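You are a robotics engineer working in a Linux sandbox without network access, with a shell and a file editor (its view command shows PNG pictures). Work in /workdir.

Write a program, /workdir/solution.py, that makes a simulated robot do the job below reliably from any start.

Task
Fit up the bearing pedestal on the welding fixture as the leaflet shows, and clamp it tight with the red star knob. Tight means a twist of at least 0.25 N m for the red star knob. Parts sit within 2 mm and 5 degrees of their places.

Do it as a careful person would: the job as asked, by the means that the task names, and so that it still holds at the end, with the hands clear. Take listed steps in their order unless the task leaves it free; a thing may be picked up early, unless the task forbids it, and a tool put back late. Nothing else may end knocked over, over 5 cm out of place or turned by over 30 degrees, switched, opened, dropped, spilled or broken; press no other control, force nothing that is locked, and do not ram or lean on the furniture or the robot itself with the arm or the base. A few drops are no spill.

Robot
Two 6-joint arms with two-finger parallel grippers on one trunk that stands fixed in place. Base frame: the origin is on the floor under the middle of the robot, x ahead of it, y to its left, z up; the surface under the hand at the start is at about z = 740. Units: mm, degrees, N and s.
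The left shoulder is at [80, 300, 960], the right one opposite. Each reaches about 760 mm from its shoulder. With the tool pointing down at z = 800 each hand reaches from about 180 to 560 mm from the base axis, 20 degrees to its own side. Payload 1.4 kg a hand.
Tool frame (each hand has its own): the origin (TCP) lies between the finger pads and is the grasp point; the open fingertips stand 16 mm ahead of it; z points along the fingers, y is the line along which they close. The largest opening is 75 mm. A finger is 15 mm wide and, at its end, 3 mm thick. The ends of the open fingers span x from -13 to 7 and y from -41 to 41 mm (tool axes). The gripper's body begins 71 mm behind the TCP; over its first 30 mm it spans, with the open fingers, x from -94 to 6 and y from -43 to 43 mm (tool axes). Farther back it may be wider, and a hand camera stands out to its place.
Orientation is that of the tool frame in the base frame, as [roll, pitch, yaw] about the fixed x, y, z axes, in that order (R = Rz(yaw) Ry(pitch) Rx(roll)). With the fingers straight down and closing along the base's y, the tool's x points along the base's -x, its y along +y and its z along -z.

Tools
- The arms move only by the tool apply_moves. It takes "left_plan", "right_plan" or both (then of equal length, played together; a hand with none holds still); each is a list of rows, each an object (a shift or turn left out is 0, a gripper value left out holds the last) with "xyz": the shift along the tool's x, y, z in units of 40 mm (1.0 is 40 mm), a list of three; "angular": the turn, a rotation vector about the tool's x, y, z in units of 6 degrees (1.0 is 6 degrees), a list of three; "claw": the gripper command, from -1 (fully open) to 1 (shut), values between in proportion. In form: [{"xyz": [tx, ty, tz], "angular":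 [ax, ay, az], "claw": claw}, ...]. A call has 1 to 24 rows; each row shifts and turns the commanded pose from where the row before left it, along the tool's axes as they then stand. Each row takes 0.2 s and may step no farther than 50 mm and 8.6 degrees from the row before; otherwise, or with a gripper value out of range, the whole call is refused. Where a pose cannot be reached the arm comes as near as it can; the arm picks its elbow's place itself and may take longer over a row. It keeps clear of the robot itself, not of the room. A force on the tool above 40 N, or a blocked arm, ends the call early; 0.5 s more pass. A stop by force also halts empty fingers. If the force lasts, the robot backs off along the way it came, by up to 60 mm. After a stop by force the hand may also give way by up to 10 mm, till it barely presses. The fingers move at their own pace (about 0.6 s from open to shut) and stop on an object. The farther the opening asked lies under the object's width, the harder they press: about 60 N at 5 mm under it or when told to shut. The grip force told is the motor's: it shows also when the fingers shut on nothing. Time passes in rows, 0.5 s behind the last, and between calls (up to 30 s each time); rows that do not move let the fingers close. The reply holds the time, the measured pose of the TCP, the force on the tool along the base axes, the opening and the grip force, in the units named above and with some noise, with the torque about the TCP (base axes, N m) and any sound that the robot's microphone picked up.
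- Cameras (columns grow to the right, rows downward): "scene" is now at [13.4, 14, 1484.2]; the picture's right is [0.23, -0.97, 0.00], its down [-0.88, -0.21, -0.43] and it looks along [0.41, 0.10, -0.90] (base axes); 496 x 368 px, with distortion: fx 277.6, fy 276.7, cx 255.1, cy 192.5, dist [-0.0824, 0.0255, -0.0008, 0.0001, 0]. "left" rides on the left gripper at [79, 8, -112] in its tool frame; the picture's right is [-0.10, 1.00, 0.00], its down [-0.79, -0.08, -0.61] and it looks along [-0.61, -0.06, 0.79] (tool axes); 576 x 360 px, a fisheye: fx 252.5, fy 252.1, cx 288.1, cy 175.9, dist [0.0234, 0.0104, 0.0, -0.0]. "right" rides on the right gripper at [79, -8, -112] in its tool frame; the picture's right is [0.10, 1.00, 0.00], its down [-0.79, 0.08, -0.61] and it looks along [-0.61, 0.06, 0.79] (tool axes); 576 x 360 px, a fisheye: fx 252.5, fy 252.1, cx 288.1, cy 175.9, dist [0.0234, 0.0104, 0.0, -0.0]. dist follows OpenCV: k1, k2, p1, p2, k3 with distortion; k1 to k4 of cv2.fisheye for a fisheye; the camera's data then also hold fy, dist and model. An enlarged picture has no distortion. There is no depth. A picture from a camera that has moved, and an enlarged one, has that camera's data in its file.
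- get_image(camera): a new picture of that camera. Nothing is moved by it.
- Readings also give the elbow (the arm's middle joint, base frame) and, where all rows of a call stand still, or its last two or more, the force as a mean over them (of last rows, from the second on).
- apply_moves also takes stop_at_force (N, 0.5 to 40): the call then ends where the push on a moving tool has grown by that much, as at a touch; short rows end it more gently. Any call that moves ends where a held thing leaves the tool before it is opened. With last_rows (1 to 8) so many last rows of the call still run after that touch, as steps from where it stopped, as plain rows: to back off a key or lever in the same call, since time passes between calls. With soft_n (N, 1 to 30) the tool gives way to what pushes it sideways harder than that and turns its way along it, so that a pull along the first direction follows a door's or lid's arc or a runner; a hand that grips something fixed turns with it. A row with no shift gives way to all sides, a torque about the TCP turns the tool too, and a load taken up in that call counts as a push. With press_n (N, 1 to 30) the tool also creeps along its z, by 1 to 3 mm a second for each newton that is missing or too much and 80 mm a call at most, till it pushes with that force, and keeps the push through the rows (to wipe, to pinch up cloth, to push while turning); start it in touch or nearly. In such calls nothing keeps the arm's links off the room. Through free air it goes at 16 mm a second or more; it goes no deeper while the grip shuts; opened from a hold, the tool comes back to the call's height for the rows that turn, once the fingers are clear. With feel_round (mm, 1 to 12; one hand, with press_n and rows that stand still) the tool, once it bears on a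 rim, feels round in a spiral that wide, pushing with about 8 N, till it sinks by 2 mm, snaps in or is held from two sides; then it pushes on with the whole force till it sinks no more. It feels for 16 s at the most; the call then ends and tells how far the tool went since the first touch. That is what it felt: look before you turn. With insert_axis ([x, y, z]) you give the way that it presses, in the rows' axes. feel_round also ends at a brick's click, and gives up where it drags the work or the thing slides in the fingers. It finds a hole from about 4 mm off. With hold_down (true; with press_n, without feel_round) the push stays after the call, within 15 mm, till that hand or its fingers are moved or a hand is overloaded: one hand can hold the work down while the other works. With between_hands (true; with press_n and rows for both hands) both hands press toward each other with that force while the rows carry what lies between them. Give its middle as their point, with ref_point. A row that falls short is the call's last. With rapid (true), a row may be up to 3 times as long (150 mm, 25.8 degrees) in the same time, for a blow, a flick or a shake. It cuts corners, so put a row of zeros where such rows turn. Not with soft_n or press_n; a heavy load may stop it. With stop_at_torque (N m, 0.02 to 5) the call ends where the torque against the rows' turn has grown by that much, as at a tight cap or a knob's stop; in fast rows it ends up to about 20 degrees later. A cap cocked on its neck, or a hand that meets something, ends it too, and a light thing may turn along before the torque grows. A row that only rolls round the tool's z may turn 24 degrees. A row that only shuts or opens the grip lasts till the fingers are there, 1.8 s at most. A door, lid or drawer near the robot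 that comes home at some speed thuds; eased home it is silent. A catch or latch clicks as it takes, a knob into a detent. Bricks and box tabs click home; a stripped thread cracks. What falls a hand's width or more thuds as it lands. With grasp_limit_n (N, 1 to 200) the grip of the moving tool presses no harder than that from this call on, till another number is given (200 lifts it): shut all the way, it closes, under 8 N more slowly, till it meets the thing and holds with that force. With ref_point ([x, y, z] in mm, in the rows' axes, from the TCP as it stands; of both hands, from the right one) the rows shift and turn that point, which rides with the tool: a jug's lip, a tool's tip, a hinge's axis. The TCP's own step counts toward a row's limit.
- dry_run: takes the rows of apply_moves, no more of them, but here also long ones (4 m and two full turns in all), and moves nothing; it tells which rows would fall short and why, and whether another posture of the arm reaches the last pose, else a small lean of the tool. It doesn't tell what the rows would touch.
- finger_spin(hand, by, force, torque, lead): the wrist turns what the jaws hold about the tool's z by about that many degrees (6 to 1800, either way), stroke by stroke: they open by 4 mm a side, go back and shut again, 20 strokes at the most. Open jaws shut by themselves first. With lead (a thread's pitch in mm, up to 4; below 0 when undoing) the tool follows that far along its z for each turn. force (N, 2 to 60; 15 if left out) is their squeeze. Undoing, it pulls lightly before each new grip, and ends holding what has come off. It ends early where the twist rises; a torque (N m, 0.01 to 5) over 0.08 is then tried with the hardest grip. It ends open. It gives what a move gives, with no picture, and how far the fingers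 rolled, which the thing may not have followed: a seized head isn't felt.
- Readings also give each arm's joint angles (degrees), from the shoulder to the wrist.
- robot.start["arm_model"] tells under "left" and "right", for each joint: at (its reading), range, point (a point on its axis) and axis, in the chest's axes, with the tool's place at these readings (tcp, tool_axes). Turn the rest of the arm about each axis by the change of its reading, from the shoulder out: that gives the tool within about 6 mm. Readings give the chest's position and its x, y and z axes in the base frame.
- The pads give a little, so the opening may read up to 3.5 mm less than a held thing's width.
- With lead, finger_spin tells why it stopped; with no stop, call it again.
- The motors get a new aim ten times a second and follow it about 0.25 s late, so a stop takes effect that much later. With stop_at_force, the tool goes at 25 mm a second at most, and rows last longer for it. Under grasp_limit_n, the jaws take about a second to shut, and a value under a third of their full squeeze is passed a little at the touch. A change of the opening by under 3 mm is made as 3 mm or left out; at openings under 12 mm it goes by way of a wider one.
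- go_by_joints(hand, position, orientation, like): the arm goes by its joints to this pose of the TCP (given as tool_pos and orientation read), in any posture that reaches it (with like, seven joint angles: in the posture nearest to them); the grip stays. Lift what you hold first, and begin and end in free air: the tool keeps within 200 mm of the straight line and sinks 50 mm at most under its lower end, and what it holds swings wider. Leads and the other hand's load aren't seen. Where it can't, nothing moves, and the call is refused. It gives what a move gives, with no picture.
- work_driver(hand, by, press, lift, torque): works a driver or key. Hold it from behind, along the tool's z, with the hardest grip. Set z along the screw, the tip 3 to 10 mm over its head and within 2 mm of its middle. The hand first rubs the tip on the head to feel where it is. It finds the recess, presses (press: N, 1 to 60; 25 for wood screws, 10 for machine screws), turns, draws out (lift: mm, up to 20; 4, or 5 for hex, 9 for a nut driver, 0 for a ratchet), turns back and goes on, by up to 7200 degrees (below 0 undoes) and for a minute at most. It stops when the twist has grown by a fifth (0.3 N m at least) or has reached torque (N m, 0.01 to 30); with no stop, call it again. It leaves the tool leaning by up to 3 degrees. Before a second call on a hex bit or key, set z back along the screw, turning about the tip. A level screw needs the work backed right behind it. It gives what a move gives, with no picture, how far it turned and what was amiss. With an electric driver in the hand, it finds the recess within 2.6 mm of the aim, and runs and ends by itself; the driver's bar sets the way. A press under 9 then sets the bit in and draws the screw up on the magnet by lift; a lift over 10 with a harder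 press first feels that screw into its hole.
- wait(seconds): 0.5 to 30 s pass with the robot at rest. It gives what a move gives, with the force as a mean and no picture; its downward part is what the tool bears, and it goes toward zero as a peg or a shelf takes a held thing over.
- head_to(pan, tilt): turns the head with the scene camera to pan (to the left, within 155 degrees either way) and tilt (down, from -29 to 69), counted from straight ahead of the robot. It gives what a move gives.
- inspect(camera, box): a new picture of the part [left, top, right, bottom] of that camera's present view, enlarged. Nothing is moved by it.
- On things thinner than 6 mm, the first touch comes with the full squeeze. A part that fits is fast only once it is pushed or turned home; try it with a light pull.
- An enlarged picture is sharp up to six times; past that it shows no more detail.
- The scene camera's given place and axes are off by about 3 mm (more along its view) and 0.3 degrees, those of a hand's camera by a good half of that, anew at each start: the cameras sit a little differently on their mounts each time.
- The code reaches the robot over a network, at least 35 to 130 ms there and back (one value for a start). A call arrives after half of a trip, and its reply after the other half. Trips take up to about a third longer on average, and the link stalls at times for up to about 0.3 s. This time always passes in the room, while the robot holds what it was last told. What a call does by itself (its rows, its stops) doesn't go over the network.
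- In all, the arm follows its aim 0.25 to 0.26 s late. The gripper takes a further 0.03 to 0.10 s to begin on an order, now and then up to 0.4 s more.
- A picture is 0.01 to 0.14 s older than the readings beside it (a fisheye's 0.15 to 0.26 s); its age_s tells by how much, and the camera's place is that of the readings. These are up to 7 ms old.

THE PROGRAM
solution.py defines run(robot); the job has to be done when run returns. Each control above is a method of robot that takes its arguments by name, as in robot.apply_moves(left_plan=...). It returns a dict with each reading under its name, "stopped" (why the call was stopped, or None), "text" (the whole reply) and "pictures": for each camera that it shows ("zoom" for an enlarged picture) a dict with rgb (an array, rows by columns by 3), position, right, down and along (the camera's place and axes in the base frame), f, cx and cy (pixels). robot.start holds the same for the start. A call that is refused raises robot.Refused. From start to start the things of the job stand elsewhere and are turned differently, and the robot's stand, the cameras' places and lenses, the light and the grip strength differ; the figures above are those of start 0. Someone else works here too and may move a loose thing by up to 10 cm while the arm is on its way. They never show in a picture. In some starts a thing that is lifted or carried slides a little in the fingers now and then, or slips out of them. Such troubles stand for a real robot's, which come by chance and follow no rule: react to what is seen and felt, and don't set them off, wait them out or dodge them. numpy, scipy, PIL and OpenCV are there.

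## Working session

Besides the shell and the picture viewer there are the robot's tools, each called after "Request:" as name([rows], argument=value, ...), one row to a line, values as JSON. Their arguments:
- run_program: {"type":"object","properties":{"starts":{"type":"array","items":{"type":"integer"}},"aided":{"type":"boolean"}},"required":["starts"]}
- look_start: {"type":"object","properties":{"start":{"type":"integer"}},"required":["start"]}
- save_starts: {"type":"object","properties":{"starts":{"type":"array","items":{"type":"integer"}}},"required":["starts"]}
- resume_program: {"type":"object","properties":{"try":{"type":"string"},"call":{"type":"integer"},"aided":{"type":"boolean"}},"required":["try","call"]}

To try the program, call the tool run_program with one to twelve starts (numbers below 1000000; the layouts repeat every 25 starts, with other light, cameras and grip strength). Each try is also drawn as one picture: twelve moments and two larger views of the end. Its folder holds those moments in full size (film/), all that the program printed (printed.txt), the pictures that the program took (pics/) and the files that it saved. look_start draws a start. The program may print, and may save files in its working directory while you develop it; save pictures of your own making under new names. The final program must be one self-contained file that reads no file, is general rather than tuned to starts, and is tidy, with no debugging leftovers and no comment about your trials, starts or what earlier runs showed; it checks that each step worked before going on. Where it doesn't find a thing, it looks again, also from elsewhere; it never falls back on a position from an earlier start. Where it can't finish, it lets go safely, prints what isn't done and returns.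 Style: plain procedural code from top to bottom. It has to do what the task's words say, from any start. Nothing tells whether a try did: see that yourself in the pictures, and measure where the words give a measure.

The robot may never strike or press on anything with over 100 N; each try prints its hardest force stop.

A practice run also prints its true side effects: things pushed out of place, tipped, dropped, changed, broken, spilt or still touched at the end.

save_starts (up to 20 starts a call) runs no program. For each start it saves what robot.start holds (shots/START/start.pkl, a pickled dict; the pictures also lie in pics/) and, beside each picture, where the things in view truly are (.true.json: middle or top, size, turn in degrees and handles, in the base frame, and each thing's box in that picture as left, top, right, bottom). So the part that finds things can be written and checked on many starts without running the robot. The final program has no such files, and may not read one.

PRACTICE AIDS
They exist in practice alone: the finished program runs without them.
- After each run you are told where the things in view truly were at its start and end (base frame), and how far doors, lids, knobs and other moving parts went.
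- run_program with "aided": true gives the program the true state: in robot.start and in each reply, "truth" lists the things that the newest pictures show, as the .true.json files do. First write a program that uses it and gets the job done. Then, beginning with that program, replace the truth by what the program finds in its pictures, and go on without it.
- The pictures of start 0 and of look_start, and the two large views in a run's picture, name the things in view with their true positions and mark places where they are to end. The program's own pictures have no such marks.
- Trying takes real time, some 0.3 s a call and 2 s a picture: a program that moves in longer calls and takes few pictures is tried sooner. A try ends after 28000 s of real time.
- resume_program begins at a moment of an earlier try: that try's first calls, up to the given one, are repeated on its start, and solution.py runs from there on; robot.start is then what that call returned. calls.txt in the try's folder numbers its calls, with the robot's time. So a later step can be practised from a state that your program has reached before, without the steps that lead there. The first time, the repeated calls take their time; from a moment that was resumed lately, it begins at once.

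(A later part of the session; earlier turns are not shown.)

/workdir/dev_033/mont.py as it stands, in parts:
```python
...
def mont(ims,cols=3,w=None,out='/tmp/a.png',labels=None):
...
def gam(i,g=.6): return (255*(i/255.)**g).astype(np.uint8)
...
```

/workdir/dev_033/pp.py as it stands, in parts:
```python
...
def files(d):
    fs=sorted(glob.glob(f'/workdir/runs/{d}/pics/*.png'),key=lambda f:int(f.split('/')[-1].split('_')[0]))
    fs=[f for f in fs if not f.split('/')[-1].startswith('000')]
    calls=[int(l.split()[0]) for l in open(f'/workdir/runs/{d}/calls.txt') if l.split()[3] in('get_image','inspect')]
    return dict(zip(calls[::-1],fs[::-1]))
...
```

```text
.........................................................................................................................................................................................................................................................................................................................................................................................................................................................................................................................................................................................................................................................................................................................................................................................................................................................................................................................................................................................................................................................................................................................................................................................................................................................................................................................................................................................................................................................................................................................................................................................................................................................................................................................................................................................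............................................................................................................................................................................................................................................................................................................................................................................................................................................................................................................................................................................................................................................................................................................................................................................... END 641 real 1557 fitted 4

start 74: the program ran to its end; ended at 737 s after 329 calls; force stops 0; side effects: none; picture: runs/034_start74/film.png
truly, at the start (base frame, mm): locating pin middle [587.0, -152.0, 762.0], turned 135.0 degrees; locating pin middle [294.0, -201.0, 762.0], turned 157.0 degrees; foot plate middle [386.0, 217.0, 763.0], turned -67.0 degrees; top plate middle [474.0, 255.0, 763.0], turned -67.0 degrees; side plate middle [492.0, -287.0, 774.0], turned -60.0 degrees; cross web middle [412.0, -334.0, 769.0], turned -60.0 degrees; side plate middle [531.0, -264.0, 774.0], turned -60.0 degrees; cross web middle [452.0, -310.0, 769.0], turned -60.0 degrees; turned boss middle [269.0, 180.0, 751.0], turned -13.0 degrees; copper clamp pad middle [537.0, 91.0, 745.0], turned 113.0 degrees; red star knob middle [297.0, 44.0, 753.0], turned -125.0 degrees; new tip middle [380.0, 390.0, 767.0], turned -90.0 degrees; plate holder middle [472.0, -299.0, 749.0], turned -60.0 degrees; plate rest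 middle [430.0, 236.0, 750.0], turned -67.0 degrees; pin holder middle [315.0, -305.0, 751.0], turned -90.0 degrees; tip holder middle [380.0, 390.0, 747.0], turned -90.0 degrees
truly, at the end (base frame, mm): locating pin middle [470.0, -110.0, 781.0], turned -165.0 degrees; locating pin middle [470.0, -10.0, 781.0], turned 136.0 degrees; foot plate middle [470.0, -60.0, 789.0], turned -90.0 degrees; top plate middle [474.0, 255.0, 763.0], turned -67.0 degrees; side plate middle [492.0, -287.0, 774.0], turned -60.0 degrees; cross web middle [412.0, -334.0, 769.0], turned -60.0 degrees; side plate middle [581.0, -60.0, 743.0], turned -87.0 degrees; cross web middle [452.0, -310.0, 769.0], turned -60.0 degrees; turned boss middle [269.0, 180.0, 751.0], turned -13.0 degrees; copper clamp pad middle [537.0, 91.0, 745.0], turned 113.0 degrees; red star knob middle [297.0, 44.0, 753.0], turned -125.0 degrees; rusty flat bar middle [65.0, -792.0, 826.0], turned -88.0 degrees; rusty flat bar middle [137.0, -789.0, 826.0], turned -88.0 degrees; rusty flat bar middle [-7.0, -791.0, 826.0], turned -86.0 degrees; rusty flat bar middle [207.0, -791.0, 826.0], turned -93.0 degrees; gas nozzle middle [380.0, 540.0, 856.0], turned -90.0 degrees
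................................................................................................................................................................................................................................................................................................................................................................................................................................................................................................................................................................................................................................................................................................................................................................................................................................................................................................................................................................................................................................................................................................................................................................................................................................................................................................................................................................................................................................................................................................................................................................................................................................................................................................................................................................................................................................................................................................................................................................................................................................................................................................................................................................................................................................................................................................................................................................................................................................................................................................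........................................................................ END 329 real 1008 fitted 3
```

```bash
cd /workdir; cat > dev/ev2.sh <<'E'
#!/bin/bash
# story of a start: ev2.sh RUN_START [width]
grep -E 'Trying|Giving|STOP|ABORT|slipped|Traceback|Error|Not done|DROP |EXAMINE|PLAN|SEATED' /workdir/runs/$1/printed.txt | sed -n '/DROP /,$p' | grep -v 'torque grew' | sed 's/np.float64//g; s/\.0\([],]\)/\1/g; s/  */ /g; s/; the commanded.*//' | cut -c1-${2:-130} | uniq
E
for s in 60 63 65; do echo "=== $s"; bash dev/ev2.sh 034_start$s 140; done
```

```text
=== 60
[208] DROP first side plate [ 594.61 -305.91 898.38] fixture [520.36 -62.48]
Trying again: the right hand met something.
The first side plate has slipped out of the fingers.
[220] EXAMINE first side plate [ 593.96 -305.85 927.69] [(271, (0.87), 56, [569, -303, 775]), (132, (0.59), 8, [540, -300, 787]), (92, (0.53
[222] PLAN first side plate right (-7, 11) (30, 45) 10.6 47 49.4 False [ 593.82 -305.71 758.69] 56 90
[262] SEATED? first side plate [447.01 41.57 89.64] [ 403.53 -192.31 -41.57]
[262] PLAN first side plate right (-150, -35) (0, 55) 13.8 47 49.4 True [ 343.42 -464.87 744.43] 90 0
[281] STOP stopped in row 5 (right hand): the held thing left the tool
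Trying again: the right hand met something.
The first side plate has slipped out of the fingers.
[289] EXAMINE first side plate [ 315.84 -482.53 859.37] [(310, (0.8), 90, [296, -488, 743]), (31, (0.34), 67, [294, -486, 764])]
[291] PLAN first side plate right (-141, -34) (0, 55) 13.7 47 49.4 True [ 319.36 -469.44 742.75] 89 0
Trying again: the first side plate is not where it was.
[311] EXAMINE first side plate [ 296.29 -487.83 743.04] [(271, (0.74), 90, [361, -537, 743])]
[313] PLAN first side plate right (-143, -35) (0, 55) 13.7 47 49.4 True [ 385.26 -519.43 742.88] 90 0
[316] STOP stopped in row 6 (right hand): the force on the tool passed its limit at 48 N (the readings are from after the stop)
Trying again: the right hand met something.
[319] PLAN first side plate right (-143, -35) (0, 55) 13.7 47 49.4 True [ 385.26 -519.43 742.88] 90 0
Trying again: the fingers did not get round the first side plate.
[404] STOP stopped in row 7 (right hand): the force on the tool passed its limit at 40 N (the readings are from after the stop)
Trying again: the right hand met something.
[407] PLAN first side plate right (-138, -35) (0, 55) 16.8 47 49.4 True [ 390.96 -518.84 743.73] 90 0
[414] STOP stopped in row 4 (right hand): the force on the tool passed its limit at 50 N (the readings are from after the stop)
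Trying again: the right hand met something.
[417] PLAN first side plate right (-137, -35) (0, 55) 16.8 47 49.4 True [ 391.66 -516.71 743.02] 90 0
[420] STOP stopped in row 5 (right hand): the force on the tool passed its limit at 47 N (the readings are from after the stop)
Trying again: the right hand met something.
[423] PLAN first side plate right (-137, -35) (0, 55) 16.8 47 49.4 True [ 391.66 -516.71 743.02] 90 0
[426] STOP stopped in row 5 (right hand): the force on the tool passed its limit at 45 N (the readings are from after the stop)
Trying again: the right hand met something.
[429] PLAN first side plate right (-137, -35) (0, 55) 16.8 47 49.4 True [ 391.66 -516.71 743.02] 90 0
[432] STOP stopped in row 5 (right hand): the force on the tool passed its limit at 47 N (the readings are from after the stop)
Trying again: the right hand met something.
[435] PLAN first side plate right (-137, -35) (0, 55) 16.8 47 49.4 True [ 391.66 -516.71 743.02] 90 0
[438] STOP stopped in row 5 (right hand): the force on the tool passed its limit at 47 N (the readings are from after the stop)
Trying again: the right hand met something.
[441] PLAN first side plate right (-137, -35) (0, 55) 16.8 47 49.4 True [ 391.66 -516.71 743.02] 90 0
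[444] STOP stopped in row 5 (right hand): the force on the tool passed its limit at 47 N (the readings are from after the stop)
Trying again: the right hand met something.
Giving up: nothing has worked for the first side plate.
Not done: first side plate, second side plate, first web, second web, top plate, boss, pad, knob, tightening.
=== 63
[273] DROP second side plate [445.47 38.6 906.7 ] fixture [465.2 43.94]
Trying again: the right arm was stopped on its way.
The second side plate has slipped out of the fingers.
[290] EXAMINE second side plate [448.34 38.98 939.89] [(234, (0.71), 1, [447, 42, 823]), (82, (0.53), 86, [538, -34, 786]), (74, (0.54), 117
[292] PLAN second side plate left (1, 21) (0, 20) 0.8 47 49.4 True [446.5 42.21 792.84] 1 0
[371] SEATED? second side plate [0.06 1.01 0.58] [0.04 0.05 1.01]
[371] PLAN first web right (-6, 50) (90, 50) 3.2 58 70 True [ 446.39 -237.35 745. ] 0 0
[424] SEATED? first web [1.23 0.23 1.67] [-0.63 1.06 0.23]
[424] PLAN second web right (-6, 30) (90, 30) 1.6 58 70 True [ 400.66 -232.39 745. ] 0 0
[447] DROP second web [ 450.34 -149.79 887.19] fixture [465.2 43.94]
Trying again: the right arm was stopped on its way.
The second web has slipped out of the fingers.
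[457] EXAMINE second web [ 450.35 -147.34 911.14] [(291, (0.79), 89, [533, -257, 763])]
[459] PLAN second web right (19, 40) (-90, -49) 12.3 58 70 True [ 556.4 -248.78 761.49] 89 0
[512] SEATED? second web [ 2.89 11.87 7.84] [ 1.3 -2.58 -11.87]
[512] PLAN second web right (89, 29) (90, 35) 2.0 58 70 True [466.53 14.36 779.63] 8 0
Trying again: the second web has moved.
[530] PLAN second web right (88, 29) (90, 35) 2.0 58 70 True [465.86 19.05 780.83] 7 0
Trying again: the second web has moved.
[546] PLAN second web right (89, 30) (90, 35) 2.0 58 70 True [465.84 18.87 781.08] 7 0
Trying again: the second web has moved.
[561] PLAN second web right (89, 30) (90, 35) 2.0 58 70 True [465.84 18.85 781.32] 6 0
Trying again: the second web has moved.
[576] PLAN second web right (89, 30) (90, 35) 2.0 58 70 True [465.81 18.79 781.44] 6 0
Trying again: the second web has moved.
[591] PLAN second web right (89, 30) (90, 35) 2.0 58 70 True [465.79 18.7 781.56] 6 0
Trying again: the second web has moved.
[606] PLAN second web right (89, 30) (90, 35) 2.0 58 70 True [465.77 18.67 781.65] 6 0
Trying again: the second web has moved.
[621] PLAN second web right (89, 30) (90, 35) 2.0 58 70 True [465.74 18.63 781.72] 6 0
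Trying again: the second web has moved.
[635] PLAN second web right (89, 30) (90, 35) 2.0 58 70 True [465.7 18.61 781.82] 6 0
Trying again: the second web has moved.
[651] PLAN second web right (89, 30) (90, 35) 2.0 58 70 True [465.68 18.57 781.88] 6 0
Trying again: the second web has moved.
Giving up: nothing has worked for the second web.
Not done: second web, top plate, boss, pad, knob, tightening.
=== 65
[346] DROP second side plate [ 523.46 -294.97 758.74] fixture [523.62 -69.56]
Trying again: the right hand met something.
The second side plate has slipped out of the fingers.
[356] EXAMINE second side plate [ 521.91 -295.02 791.17] [(199, (0.72), 2, [523, -296, 773]), (118, (0.61), 86, [549, -270, 805]), (110, (0.
[358] PLAN second side plate right (2, 21) (0, 20) 0.7 47 49.4 True [ 524.3 -296.9 742.63] 2 0
[410] SEATED? second side plate [0.61 0.84 0.15] [-0.45 0.42 0.84]
[410] PLAN first web right (3, 50) (90, 50) 3.2 58 70 True [ 478.01 -298.15 745. ] 0 0
[467] SEATED? first web [0.78 0.32 2.3 ] [ 0.66 -0.42 0.32]
[467] PLAN second web right (3, 25) (90, 25) 1.5 58 70 True [ 432.06 -300.24 745. ] 0 0
[486] DROP second web [ 429.91 -299. 780.82] fixture [523.62 -69.56]
Trying again: the right hand met something.
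The second web has slipped out of the fingers.
[499] EXAMINE second web [ 432.64 -299.03 807.35] [(106, (0.83), 82, [466, -287, 784]), (39, (0.45), 86, [404, -400, 770]), (39, (0.45), 7, 
[501] PLAN second web right (-87, -43) (0, 40) 9.7 6 12.6 True [ 466.66 -263.73 778.9 ] 82 0
Trying again: the second web has moved.
[517] PLAN second web right (-88, -43) (0, 40) 9.7 6 12.6 True [ 469.7 -275.78 779.62] 82 0
Trying again: the second web has moved.
[528] PLAN second web right (-88, -43) (0, 40) 9.5 6 12.6 True [ 470.57 -288.29 779.8 ] 82 0
Trying again: the fingers missed the second web.
[557] PLAN second web right (-88, -43) (0, 40) 9.2 6 12.6 True [ 470.91 -289.38 780.33] 82 0
Trying again: the fingers missed the second web.
[589] PLAN second web right (-88, -43) (0, 40) 9.2 6 12.6 True [ 471.25 -289.3 780.56] 82 0
Trying again: the fingers missed the second web.
[613] PLAN second web right (-87, -43) (0, 40) 9.0 6 12.6 True [ 471.27 -291.82 780.55] 82 0
Trying again: the fingers missed the second web.
[639] PLAN second web right (-88, -43) (0, 40) 8.8 6 12.6 True [ 471.73 -292.63 780.65] 82 0
Trying again: the fingers missed the second web.
[663] PLAN second web right (-87, -48) (0, 35) 8.3 6 12.6 True [ 472.04 -292.63 780.69] 82 0
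Trying again: the second web is not where it was.
[683] EXAMINE second web [ 472.23 -316.51 784.1 ] [(93, (0.8), 90, [467, -303, 783]), (93, (0.8), 88, [467, -301, 783]), (91, (0.66), 22, [4
[685] PLAN second web right (-88, -50) (-88, 40) 7.6 6 18 False [ 467.47 -278.43 780.61] 88 0
Trying again: the second web has moved.
[698] PLAN second web right (-88, -50) (-88, 40) 7.7 6 18 False [ 474.46 -293.92 780.57] 88 0
Trying again: the fingers missed the second web.
[719] PLAN second web right (-87, -50) (-88, 40) 7.8 6 18 False [ 488.75 -324.14 780.55] 88 0
Trying again: the fingers missed the second web.
Giving up: nothing has worked for the second web.
Not done: second web, top plate, boss, pad, knob, tightening.
```

```bash
cd /workdir; for s in 68 70 73 74; do echo "=== $s"; bash dev/ev2.sh 034_start$s 135 | awk '!(/Trying again: the (right|left) (hand met|arm was)/||/slipped out/)' | tail -22; done
```

```text
=== 68
[862] EXAMINE boss [432.43 209.78 775.5 ] [(17, (0.38), 98, [525, 259, 759]), (13, (0.38), 83, [523, 259, 757]), (-5, (0.25), 170, [488
[872] EXAMINE boss [272.16 369.51 775.5 ] [(13, (0.35), 96, [266, 268, 759]), (9, (0.36), 84, [266, 269, 757]), (5, (0.34), 5, [367, 36
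[882] EXAMINE boss [432.16 369.78 775.5 ] [(15, (0.5), 98, [516, 459, 757]), (0, (0.3), 102, [497, 453, 759]), (-2, (0.28), 171, [520, 
[890] EXAMINE boss [272.69 49.51 775.5 ] [(36, (0.49), 96, [257, -49, 757]), (12, (0.36), 98, [367, 47, 757]), (3, (0.32), 99, [373, 45
[906] EXAMINE boss [432.69 49.78 775.5 ] [(6, (0.32), 96, [504, 103, 778]), (-1, (0.28), 89, [522, 110, 770]), (-10, (0.26), 105, [503,
[924] EXAMINE boss [592.43 210.04 775.5 ] [(25, (0.39), 97, [565, 107, 780]), (12, (0.34), 97, [670, 139, 755]), (-5, (0.29), 174, [668
[935] EXAMINE boss [592.16 370.04 775.5 ] [(19, (0.43), 75, [565, 280, 757]), (-1, (0.29), 106, [565, 278, 759]), (-24, (0.2), 96, [593
[948] EXAMINE boss [592.69 50.04 775.5 ] [(18, (0.43), 109, [684, -49, 757]), (4, (0.33), 84, [678, -24, 758]), (-14, (0.23), 12, [512,
[958] EXAMINE boss [ 272.96 -110.49 775.5 ] [(42, (0.51), 97, [234, -200, 766]), (38, (0.5), 3, [245, -201, 762]), (16, (0.38), 174, [2
[972] EXAMINE boss [ 432.96 -110.22 775.5 ] [(-34, (0.17), 5, [470, -112, 847]), (-43, (0.17), 3, [467, -60, 852]), (-44, (0.12), 84, [
[982] EXAMINE boss [ 592.96 -109.96 775.5 ] [(27, (0.4), 96, [677, -70, 761]), (21, (0.4), 83, [684, -90, 755]), (15, (0.35), 95, [691,
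[994] EXAMINE boss [ 273.23 -270.49 775.5 ] [(95, (0.52), 7, [239, -225, 766]), (41, (0.4), 93, [174, -217, 758]), (38, (0.38), 164, [2
[1006] EXAMINE boss [ 433.23 -270.22 775.5 ] [(15, (0.37), 98, [500, -325, 775]), (15, (0.44), 79, [518, -326, 774]), (0, (0.3), 97, [4
[1017] EXAMINE boss [ 593.23 -269.96 775.5 ] [(74, (0.52), 97, [682, -202, 759]), (56, (0.5), 82, [685, -204, 757]), (54, (0.46), 98, [
[1027] EXAMINE boss [ 273.49 -430.49 775.5 ] [(29, (0.45), 99, [300, -528, 756]), (15, (0.33), 94, [174, -480, 757]), (12, (0.38), 83, 
[1036] EXAMINE boss [ 433.49 -430.22 775.5 ] [(9, (0.35), 98, [431, -335, 776]), (6, (0.36), 105, [434, -331, 780]), (2, (0.31), 98, [5
[1046] EXAMINE boss [ 593.49 -429.96 775.5 ] [(2, (0.31), 102, [688, -451, 757]), (0, (0.3), 97, [597, -336, 757]), (-5, (0.26), 92, [6
[1059] EXAMINE boss [ 273.76 -590.49 775.5 ] [(31, (0.56), 90, [254, -691, 758]), (22, (0.38), 90, [270, -672, 757]), (19, (0.38), 90, 
[1068] EXAMINE boss [ 433.76 -590.22 775.5 ] [(21, (0.42), 100, [447, -690, 757]), (10, (0.34), 99, [533, -575, 758]), (-5, (0.27), 79,
[1078] EXAMINE boss [ 593.76 -589.96 775.5 ] [(-8, (0.25), 88, [588, -499, 756]), (-8, (0.25), 94, [596, -493, 757]), (-22, (0.21), 90,
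Giving up: the boss is nowhere to be seen.
Not done: boss, pad, knob, tightening.
=== 70
[403] PLAN first web right (4, 42) (90, 20) 0.9 58 70 True [ 513.68 -289.49 762.61] 22 0
Trying again: the first web has moved.
[419] PLAN first web right (4, 41) (90, 20) 0.9 58 70 True [ 513.87 -285.97 763.45] 21 0
Trying again: the first web has moved.
[434] PLAN first web right (4, 41) (90, 20) 0.9 58 70 True [ 513.65 -285.67 764.32] 21 0
Trying again: the first web has moved.
[448] PLAN first web right (4, 41) (90, 20) 0.9 58 70 True [ 513.69 -285.83 765.08] 21 0
Trying again: the first web has moved.
[462] PLAN first web right (4, 41) (90, 20) 1.0 58 70 True [ 513.56 -285.99 765.66] 21 0
Trying again: the first web has moved.
[476] PLAN first web right (4, 41) (90, 20) 1.0 58 70 True [ 513.38 -286.1 766.09] 21 0
Trying again: the first web has moved.
[490] PLAN first web right (4, 41) (90, 20) 1.0 58 70 True [ 513.41 -285.97 766.47] 21 0
Trying again: the first web has moved.
[504] PLAN first web right (4, 41) (90, 20) 1.0 58 70 True [ 513.27 -286.04 766.77] 21 0
Trying again: the first web has moved.
[518] PLAN first web right (4, 41) (90, 20) 1.0 58 70 True [ 513.11 -286.16 767.03] 21 0
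Trying again: the first web has moved.
[532] PLAN first web right (4, 41) (90, 20) 1.0 58 70 True [ 513.01 -286.27 767.25] 21 0
Trying again: the first web has moved.
Giving up: nothing has worked for the first web.
Not done: first web, second web, top plate, boss, pad, knob, tightening.
=== 73
[453] EXAMINE second side plate [697.84 54.92 764.12] [(129, (0.6), 135, [721, 5, 767]), (110, (0.48), 59, [716, -4, 754]), (108, (0.5)
Trying again: the second side plate cannot be reached.
[469] EXAMINE second side plate [722.32 5.46 767.26] [(164, (0.63), 49, [750, 98, 753]), (147, (0.64), 130, [744, 95, 757]), (135, (0.5
Trying again: the second side plate cannot be reached.
[488] EXAMINE second side plate [750. 97.58 752.5 ] [(130, (0.63), 37, [651, 158, 764]), (99, (0.45), 90, [698, 146, 742]), (90, (0.58)
[490] PLAN second side plate left (-20, 61) (0, 25) 3.1 47 49.4 True [668.34 155.78 740.74] 37 0
Trying again: the second side plate is not where it was.
[515] EXAMINE second side plate [650.7 158.12 764.59] [(110, (0.51), 49, [756, 171, 772]), (97, (0.57), 93, [562, 75, 782]), (67, (0.47
[525] EXAMINE second side plate [650.7 158.12 764.59] [(115, (0.51), 31, [612, 112, 765]), (102, (0.52), 90, [651, 258, 788]), (75, (0.
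[546] EXAMINE second side plate [629.34 -36.31 742.38] [(111, (0.54), 33, [707, 57, 766]), (110, (0.52), 27, [684, 59, 769]), (101, (0.
[556] EXAMINE second side plate [629.34 -36.31 742.38] [(136, (0.55), 54, [718, 20, 763]), (107, (0.59), 51, [543, -134, 790]), (92, (0
[558] PLAN second side plate right (90, 55) (82, 5) 5.7 6 18 False [ 549.64 -111.38 771.29] 52 0
Trying again: the second side plate is not where it was.
[585] EXAMINE second side plate [ 542.89 -133.5 789.6 ] [(151, (0.61), 11, [599, -36, 766]), (95, (0.54), 17, [445, -57, 821]), (92, (0
[587] PLAN second side plate right (-10, 36) (0, 25) 1.1 47 49.4 True [604.1 -35.85 738.51] 11 0
Trying again: the second side plate has moved.
[604] PLAN second side plate right (-10, 36) (0, 25) 1.1 47 49.4 True [604.08 -36.77 738.56] 11 0
Trying again: the second side plate has moved.
[621] PLAN second side plate right (-10, 36) (0, 25) 1.1 47 49.4 True [605.14 -36.43 738.76] 11 0
Trying again: the second side plate has moved.
Giving up: nothing has worked for the second side plate.
Not done: second side plate, first web, second web, top plate, boss, pad, knob, tightening.
=== 74
[221] EXAMINE first side plate [579.37 -61.72 741.78] [(276, (0.89), 92, [582, -61, 744]), (95, (0.52), 100, [574, -63, 763]), (21, (0.
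Trying again: the first side plate cannot be reached.
[232] EXAMINE first side plate [582.23 -60.99 743.56] [(296, (0.9), 92, [582, -61, 744]), (63, (0.45), 94, [544, -82, 786]), (48, (0.43
Trying again: the first side plate cannot be reached.
[243] EXAMINE first side plate [582.33 -60.73 743.65] [(292, (0.87), 91, [583, -60, 744]), (102, (0.51), 100, [575, -62, 762]), (82, (0
Trying again: the first side plate cannot be reached.
[253] EXAMINE first side plate [582.66 -60.42 743.7 ] [(348, (0.81), 90, [583, -60, 741]), (86, (0.43), 83, [580, -70, 768]), (84, (0.5
Trying again: the first side plate cannot be reached.
[264] EXAMINE first side plate [583.09 -59.28 740.12] [(284, (0.88), 92, [582, -61, 744]), (92, (0.5), 101, [574, -62, 763]), (54, (0.4
Trying again: the first side plate cannot be reached.
[275] EXAMINE first side plate [582.4 -60.9 743.38] [(283, (0.86), 91, [583, -60, 744]), (101, (0.51), 100, [575, -62, 762]), (63, (0.4
Trying again: the first side plate cannot be reached.
[287] EXAMINE first side plate [582.73 -60.36 743.51] [(345, (0.8), 90, [584, -59, 743]), (97, (0.47), 82, [572, -72, 775]), (80, (0.51
Trying again: the first side plate cannot be reached.
[298] EXAMINE first side plate [583.84 -59.03 741.81] [(289, (0.86), 91, [583, -60, 744]), (89, (0.52), 88, [541, -82, 787]), (88, (0.4
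Trying again: the first side plate cannot be reached.
[309] EXAMINE first side plate [582.92 -60.36 744.02] [(373, (0.84), 90, [583, -60, 742]), (63, (0.41), 81, [571, -72, 773]), (55, (0.3
Trying again: the first side plate cannot be reached.
[320] EXAMINE first side plate [583.24 -59.45 741.23] [(272, (0.89), 91, [582, -61, 743]), (97, (0.58), 91, [540, -79, 807]), (88, (0.5
Trying again: the first side plate cannot be reached.
Giving up: nothing has worked for the first side plate.
Not done: first side plate, second side plate, first web, second web, top plate, boss, pad, knob, tightening.
```

```bash
cd /workdir; cat > /tmp/sl.py <<'E'
import re,glob
for f in sorted(glob.glob('/workdir/runs/0[23][0-9]_start*/printed.txt')):
    r=f.split('/')[3]
    if int(r[:3])<24 or r[:3] in('028','030'): continue
    held=None;out=[];n=0
    for l in open(f):
        m=re.match(r'\[(\d+)\] gripped ([a-z ]+) ([\d.]+)',l)
        if m: held=m[2];n+=1;t=int(m[1]);first=True
        if 'SEATED' in l or 'cling' in l or 'Trying' in l or 'DROP ' in l or 'stroke' in l: held=None if 'left the tool' not in l else held
        if 'left the tool' in l and held: out.append(f'OUT:{held}+{int(l[1:l.index("]")])-t}')
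        m=re.match(r'\[(\d+)\]   see \w+ ([a-z ]+) ([\d.]+) \[(.*)\] UP',l)
        if m and m[2]==held:
            v=[float(x) for x in m[4].split()]
            s=sum(x*x for x in v[:3])**.5
            if s>3.5 and float(m[3])>.55 and int(m[1])-t<12: out.append(f'{held}+{int(m[1])-t}:{s:.0f}mm/{sum(x*x for x in v[3:])**.5:.0f}d')
    print(r,'; '.join(out))
E
python3 /tmp/sl.py
```

```text
024_start1 
024_start3 
024_start4 
024_start5 
024_start7 
024_start8 
025_start10 foot plate+8:9mm/8d; second side plate+8:7mm/1d
025_start11 
025_start13 
025_start15 OUT:foot plate+4
025_start29 OUT:foot plate+4
025_start6 
025_start7 first web+8:7mm/1d
025_start9 
026_start10 
027_start12 OUT:foot plate+1
027_start14 second side plate+8:7mm/1d
027_start16 
027_start17 
027_start18 OUT:boss+4
027_start19 
027_start51 OUT:foot plate+1
027_start54 
027_start55 foot plate+7:4mm/4d; OUT:pad+4; OUT:knob+1
027_start57 OUT:second side plate+4
029_start21 
031_start13 
031_start14 first web+8:4mm/0d; second web+8:7mm/2d
031_start15 
031_start21 OUT:first pin+4
032_start12 
032_start13 
032_start16 
032_start18 
032_start19 OUT:foot plate+1; first web+8:4mm/0d; first web+3:4mm/7d; pad+8:4mm/4d
032_start2 
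032_start29 
032_start4 OUT:first pin+4; first web+8:7mm/1d; second web+8:5mm/0d
032_start51 first side plate+8:4mm/0d; first web+3:16mm/2d; top plate+8:4mm/1d; boss+8:4mm/1d
032_start54 
032_start57 first side plate+8:6mm/2d; second web+8:5mm/1d; OUT:top plate+5; OUT:top plate+1
032_start6 foot plate+3:6mm/8d; foot plate+8:10mm/1d; top plate+3:5mm/1d; top plate+3:8mm/11d; top plate+3:5mm/7d; top plate+9:5mm/7d
033_start12 foot plate+8:6mm/6d
033_start17 
033_start18 
033_start2 
033_start22 
033_start29 first web+8:6mm/1d
033_start4 OUT:top plate+1; OUT:pad+1
033_start54 
033_start6 top plate+3:8mm/11d; top plate+3:5mm/7d
033_start9 top plate+3:7mm/1d
034_start60 OUT:first side plate+4
034_start61 
034_start63 
034_start64 
034_start65 
034_start66 OUT:second pin+5; foot plate+8:10mm/9d
034_start68 first web+3:4mm/7d; OUT:top plate+1
034_start70 
034_start73 
034_start74 
```

```bash
cd /workdir; cat dev/vm.py dev/pp.py dev/mont.py; ls runs/034_start70/pics | sed -n '1,3p'; bash dev/ev2.sh 034_start70 200 | grep -A3 'DROP first web' | tail -1;  bash dev/ev2.sh 034_start73 200 | head -8; bash dev/ev2.sh 034_start68 200 | grep -A4 'DROP boss'; sed -n '380,384p' runs/034_start70/calls.txt | cut -c1-150
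```

```text
import sys,glob,cv2
sys.path.insert(0,'/workdir/dev')
from mont import mont
# usage: vm.py RUN:calls [RUN:calls ...] cols width
ims=[];labels=[]
for spec in sys.argv[1:-2]:
    d,calls=spec.split(':'); d=d.replace('_','_start') if 'start' not in d else d
    fs=sorted(glob.glob(f'/workdir/runs/{d}/v*.jpg'))
    for w in calls.split(','):
        f=min(fs,key=lambda f:abs(int(f.split('/v')[-1][:-4])-int(w))); ims.append(cv2.imread(f)[:,:,::-1]); labels.append(d.split('start')[1]+':'+f[-8:-4])
mont(ims,min(len(ims),int(sys.argv[-2])),w=int(sys.argv[-1]),labels=labels)
# usage: pp.py RUN_start call [call..] : the raw pictures returned by those calls
import sys,glob,cv2
sys.path.insert(0,'/workdir/dev')
from mont import mont,gam
def files(d):
    fs=sorted(glob.glob(f'/workdir/runs/{d}/pics/*.png'),key=lambda f:int(f.split('/')[-1].split('_')[0]))
    fs=[f for f in fs if not f.split('/')[-1].startswith('000')]
    calls=[int(l.split()[0]) for l in open(f'/workdir/runs/{d}/calls.txt') if l.split()[3] in('get_image','inspect')]
    return dict(zip(calls[::-1],fs[::-1]))
if __name__=='__main__':
    d=sys.argv[1].replace('_','_start'); F=files(d); ims=[]
    for c in map(int,sys.argv[2:]):
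        k=min(F,key=lambda n:abs(n-c)); im=cv2.imread(F[k])[:,:,::-1]; ims.append(gam(im if 'scene' in F[k] else im[::-1,::-1],.75)); print(k,F[k])
    mont(ims,min(3,len(ims)),w=500)
import sys,pickle,cv2,numpy as np
def mont(ims,cols=3,w=None,out='/tmp/a.png',labels=None):
    w=w or max(i.shape[1] for i in ims)
    ims=[cv2.resize(i,(w,int(round(i.shape[0]*w/i.shape[1]))),interpolation=cv2.INTER_AREA if w<i.shape[1] else cv2.INTER_CUBIC) for i in ims]
    h=max(i.shape[0] for i in ims)
    rows=-(-len(ims)//cols)
    M=np.zeros((rows*h,cols*w,3),np.uint8)
    for k,i in enumerate(ims):
        i=i.copy()
        cv2.putText(i,str(labels[k] if labels else k),(3,14),0,.45,(255,255,0),1)
        M[k//cols*h:k//cols*h+i.shape[0],k%cols*w:k%cols*w+w]=i
    cv2.imwrite(out,M[:,:,::-1])
def gam(i,g=.6): return (255*(i/255.)**g).astype(np.uint8)
if __name__=='__main__':
    L=pickle.load(open(sys.argv[1],'rb'))
    idx=[int(a) for a in sys.argv[2].split(',')]
    mont([gam(L[i]['pic']['rgb'],.75) for i in idx],int(sys.argv[3]) if len(sys.argv)>3 else 3,out=sys.argv[4] if len(sys.argv)>4 else '/tmp/a.png',labels=idx)
000_left.json
000_left.png
000_right.json
[377] EXAMINE first web [ 494.91 -202.56 939.79] [(119, (0.73), 80, [465, -288, 784])]
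[308] DROP second side plate [ 483.49 -156.07 905.19] fixture [469.98 -58.69]
Trying again: the right arm was stopped on its way.
The second side plate has slipped out of the fingers.
[321] EXAMINE second side plate [ 483.54 -156.5 935. ] [(97, (0.5), 54, [533, -133, 793]), (88, (0.48), 160, [488, -249, 787]), (73, (0.5), 89, [555, -84, 787]), (69, (0.47), 82, [582, -136, 789])]
Trying again: the second side plate cannot be reached.
[334] EXAMINE second side plate [549.9 -80.28 787.64] [(131, (0.56), 3, [496, -64, 822]), (114, (0.57), 86, [622, -45, 787]), (102, (0.56), 127, [458, -80, 841]), (97, (0.49), 8, [580, -46, 770])]
[342] EXAMINE second side plate [549.9 -80.28 787.64] [(117, (0.51), 102, [615, 21, 786]), (90, (0.51), 89, [546, -10, 790]), (75, (0.51), 22, [582, -40, 768]), (64, (0.47), 51, [543, -173, 806])]
[364] EXAMINE second side plate [596.78 -12.86 770.46] [(109, (0.54), 52, [687, -37, 763]), (96, (0.54), 56, [694, -5, 763]), (93, (0.56), 129, [687, -39, 762]), (90, (0.53), 82, [552, -63, 779])]
[673] DROP boss [337.27 251.91 894.86] fixture [ 472.96 -110.16]
Trying again: the right hand met something.
The boss has slipped out of the fingers.
[693] EXAMINE boss [337. 250.72 907.31] [(9, (0.42), 101, [408, 152, 758]), (-6, (0.27), 7, [403, 312, 768]), (-7, (0.23), 8, [402, 151, 751]), (-10, (0.27), 96, [398, 318, 773])]
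[701] EXAMINE boss [337. 250.72 907.31] [(24, (0.42), 97, [426, 209, 759]), (-3, (0.28), 98, [423, 213, 756]), (-8, (0.24), 7, [439, 200, 752]), (-9, (0.22), 9, [284, 148, 753])]
380 621.7 s apply_moves
381 623.3 s apply_moves
382 628.1 s apply_moves
383 629.9 s apply_moves
384 629.9 s get_image
```

```bash
cd /workdir; cat > /tmp/pm.py <<'E'
# pm.py RUN:call,call ... cols width : raw pictures
import sys,cv2
sys.path.insert(0,'/workdir/dev')
from pp import files
from mont import mont,gam
ims=[];labels=[]
for spec in sys.argv[1:-2]:
    d,calls=spec.split(':');F=files(d.replace('_','_start'))
    for c in map(int,calls.split(',')):
        k=min(F,key=lambda n:abs(n-c)); im=cv2.imread(F[k])[:,:,::-1]; ims.append(gam(im if 'scene' in F[k] else im[::-1,::-1],.75)); labels.append(f'{d[4:]}:{k}')
mont(ims,int(sys.argv[-2]),w=int(sys.argv[-1]),labels=labels)
E
for s in 65:499 70:377 73:321 68:693; do awk -v c=${s#*:} '$1>c-10 && $1<=c {printf "%s:%s ", $1, substr($4,1,3)}' runs/034_start${s%:*}/calls.txt; echo; done; python3 /tmp/pm.py 034_65:498 034_70:376 034_73:316 034_68:688 2 576
```

```text
490:app 491:app 492:app 493:app 494:get 495:get 496:ins 497:ins 498:ins 499:ins 
368:app 369:app 370:wai 371:app 372:app 373:app 374:app 375:get 376:get 377:ins 
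312:app 313:app 314:app 315:app 316:get 317:get 318:ins 319:ins 320:ins 321:ins 
684:app 685:app 686:get 687:get 688:ins 689:ins 690:ins 691:ins 692:ins 693:ins 
```

View /tmp/a.png

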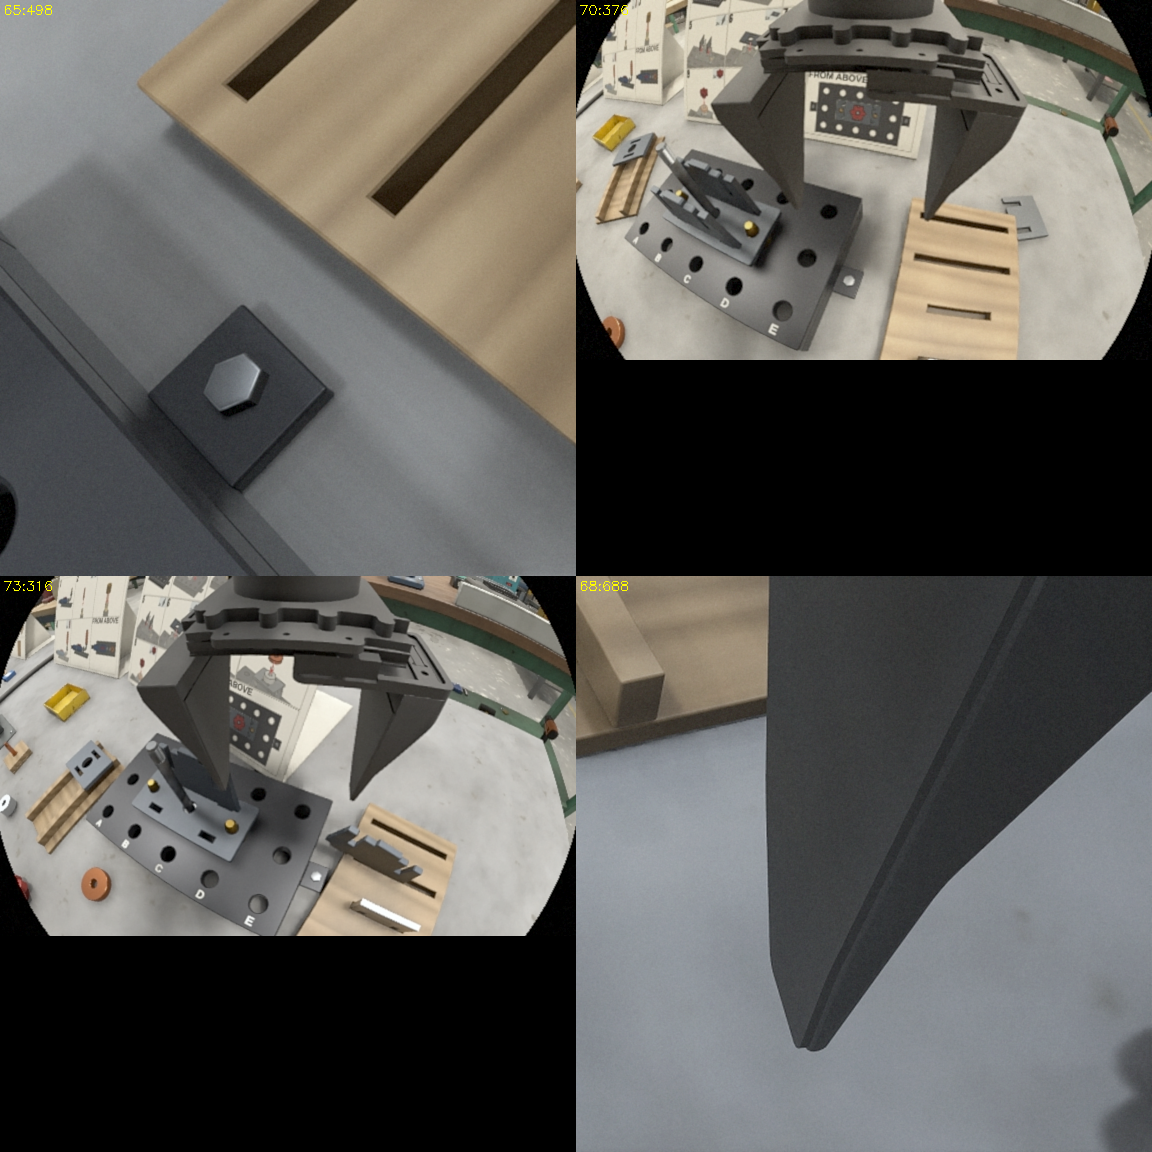

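```bash
cd /workdir; cat dev/cases.py; cat /tmp/drop.py; ls runs/0{28,30}*/case_*.pkl | wc -l; ls -la runs/030_start21/case_* | head -3; ls /tmp/*.py | tr '\n' ' '; python3 - <<'E'
import pickle,glob
c=pickle.load(open(sorted(glob.glob('/workdir/runs/030_start21/case_*'))[0],'rb'))
def d(x,n=0):
    if isinstance(x,dict): return '{'+', '.join(f'{k}:{d(v,n+1) if n<2 else ""}' for k,v in list(x.items())[:14])+'}'
    if isinstance(x,(list,tuple)): return f'[{len(x)}x '+(d(x[0],n+1) if len(x) else '')+']'
    return getattr(x,'shape',str(x)[:20]).__str__()
print(d(c)[:1500])
E
```

```text
import glob
def nth(run,k): return sorted(glob.glob(f'/workdir/runs/{run}/survey_*.pkl'),key=lambda f:int(f.split('_')[-1][:-4]))[k]
CASES=[('025_start13',1,'first pin',(594,67,753)),('025_start15',1,'foot plate',(463,217,762)),('025_start29',1,'foot plate',(423,216,763)),
('027_start12',1,'foot plate',(457,-56,763)),('027_start14',1,'second side plate',(422,1,788)),('027_start16',1,'second pin',(222,-302,752)),
('027_start18',1,'boss',(385,243,751)),('027_start18',2,'pad',(241,-218,745)),('027_start51',1,'foot plate',(374,219,763)),('027_start57',1,'second side plate',(560,-259,775)),
('027_start55',1,'pad',(589,-192,745)),('027_start55',2,'knob',(375,106,753))]

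def clean(p): return {k: v for k, v in p.items() if isinstance(k, str) and k not in ('sharp maps', 'hues', 'dbg')}
TRUE = {'pin': 'locating pin', 'foot': 'foot plate', 'top': 'top plate', 'side': 'side plate', 'web': 'cross web', 'boss': 'turned boss', 'pad': 'copper clamp pad', 'knob': 'red star knob'}
def assemble(robot):
    rng = np.random.default_rng(int(abs(where['fixture'][1, 3]) * 1000))
    names = [rng.choice(['first pin', 'second pin']), rng.choice(['foot plate'] * 4 + ['top plate']), rng.choice(['first side plate'] * 2 + ['second side plate', 'first web', 'second web']), 'boss', 'knob', 'pad']
    lost = {}
    for name in map(str, names):
        try:
            if name not in where: continue
            plan = plan_transfer(name)
            if not np.isfinite(plan['cost']): continue
            hand = plan['hand']; origin = where[name]
            pick(robot, name, plan)
            n = int(rng.integers(1, 7)); T = true_tool(hand)
            up = T[:3, :3].T @ np.array([0, 0, 14.]) / 40
            rows = [{'xyz': up.tolist()} for _ in range(n + 2)]
            rows[n]['claw'] = float(1 - (arms[hand]['opening'] + 4) / 37.5)
            take_in(robot.apply_moves(**{hand + '_plan': rows + STILL}))
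            take_in(robot.wait(seconds=2))
            near = place_of(name)[:3, 3] * (1, 1, 0) + (0, 0, TABLE + 10)
            arms[hand].update(holds=None, aim=None); del where[name]
            case = dict(name=name, near=near, origin=origin, views=[], height=45 + 14 * n)
            pic, eye = _survey(robot)
            truth = D['last']['truth']; allt = robot.get_image(camera='scene')['truth']
            things = allt['things'] if isinstance(allt, dict) else allt
            kind = next(v for k, v in TRUE.items() if k in name)
            mine = [t for t in things if t['name'] == kind]
            others = [carry(where[o], (0, 0, 20)) for o in where if MODEL[o] is MODEL[name]]
            mine.sort(key=lambda t: -min([norm(np.array(t['centre'])[:2] - o[:2]) for o in others] + [1e3]))
            case.update(survey=(clean(pic), eye), things=things, true=mine[0] if mine else None)
            say('FOUND', name, case['height'], near, mine[0] if mine else None)
            ring = np.column_stack([circle(60, *near[:2], 24), np.full(24, TABLE + 25)])
            for k, spot in enumerate([near] + ([np.array(mine[0]['centre'])] if mine else [])):
                views = viewpoints(list(SIDE), ring - near + spot if k == 0 else (ring - ring.mean(0)) / 3 + spot + (0, 0, 8), solids_except())
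                if not views: continue
                h, T = views[k % len(views)]
                take_view(robot, h, T); look(robot, h)
                eye = true_camera(h)
                v = dict(hand=h, eye=eye, spot=spot, raw=clean(robot.get_image(camera=h)['pictures'][h]), screens=screens_for(name, eye))
                if mine:
                    r = norm(mine[0]['size']) / 2 + 10
                    v['zoom'] = clean(close_up(robot, h, arms[h]['lens'], eye, np.array(mine[0]['centre']) + r * np.vstack([np.eye(3), -np.eye(3)])))
                case['views'].append(v)
            case['where'] = dict(where)
            pickle.dump(case, open(f'case_{name.replace(" ", "_")}.pkl', 'wb'))
        except Setback as e:
            print('Trying: harness', name, e)
            for h, arm in arms.items():
                if arm['holds']:
                    set_opening(robot, h, 75); where.pop(arm['holds']); arm.update(holds=None, aim=None)
                if not arm['parked']: glide(robot, h, raised(true_tool(h), LIFT), 6)
63
-rw-r--r-- 1 agent agent 14811428 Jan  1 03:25 runs/030_start21/case_boss.pkl
-rw-r--r-- 1 agent agent 15167978 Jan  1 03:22 runs/030_start21/case_first_pin.pkl
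-rw-r--r-- 1 agent agent 14944897 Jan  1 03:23 runs/030_start21/case_foot_plate.pkl
/tmp/b.py /tmp/bl.py /tmp/c.py /tmp/d.py /tmp/drop.py /tmp/exp.py /tmp/f.py /tmp/fit.py /tmp/g.py /tmp/inject.py /tmp/ln.py /tmp/m.py /tmp/mm.py /tmp/p.py /tmp/pm.py /tmp/q4.py /tmp/r.py /tmp/r2.py /tmp/s.py /tmp/sf.py /tmp/sl.py /tmp/sol.py /tmp/t.py /tmp/t2.py /tmp/tr.py /tmp/u.py /tmp/v.py /tmp/w.py {name:boss, near:(3,), origin:(4, 4), views:[2x {hand:, eye:, spot:, raw:, screens:, zoom:}], height:129, survey:[2x {rgb:, f:, cx:, cy:}], things:[16x {name:, centre:, size:, yaw:, tilt:, foot_top_z:}], true:{name:turned boss, centre:[3x 452.0], size:[3x 34.0], yaw:-4.0, tilt:0, foot_top_z:[2x 740.0]}, where:{fixture:(4, 4), rack:(4, 4), first side plate:(4, 4), second side plate:(4, 4), first web:(4, 4), rest:(4, 4), top plate:(4, 4), pin holder:(4, 4), tip holder:(4, 4), tray:(4, 4), knob:(4, 4), pad:(4, 4)}}
```

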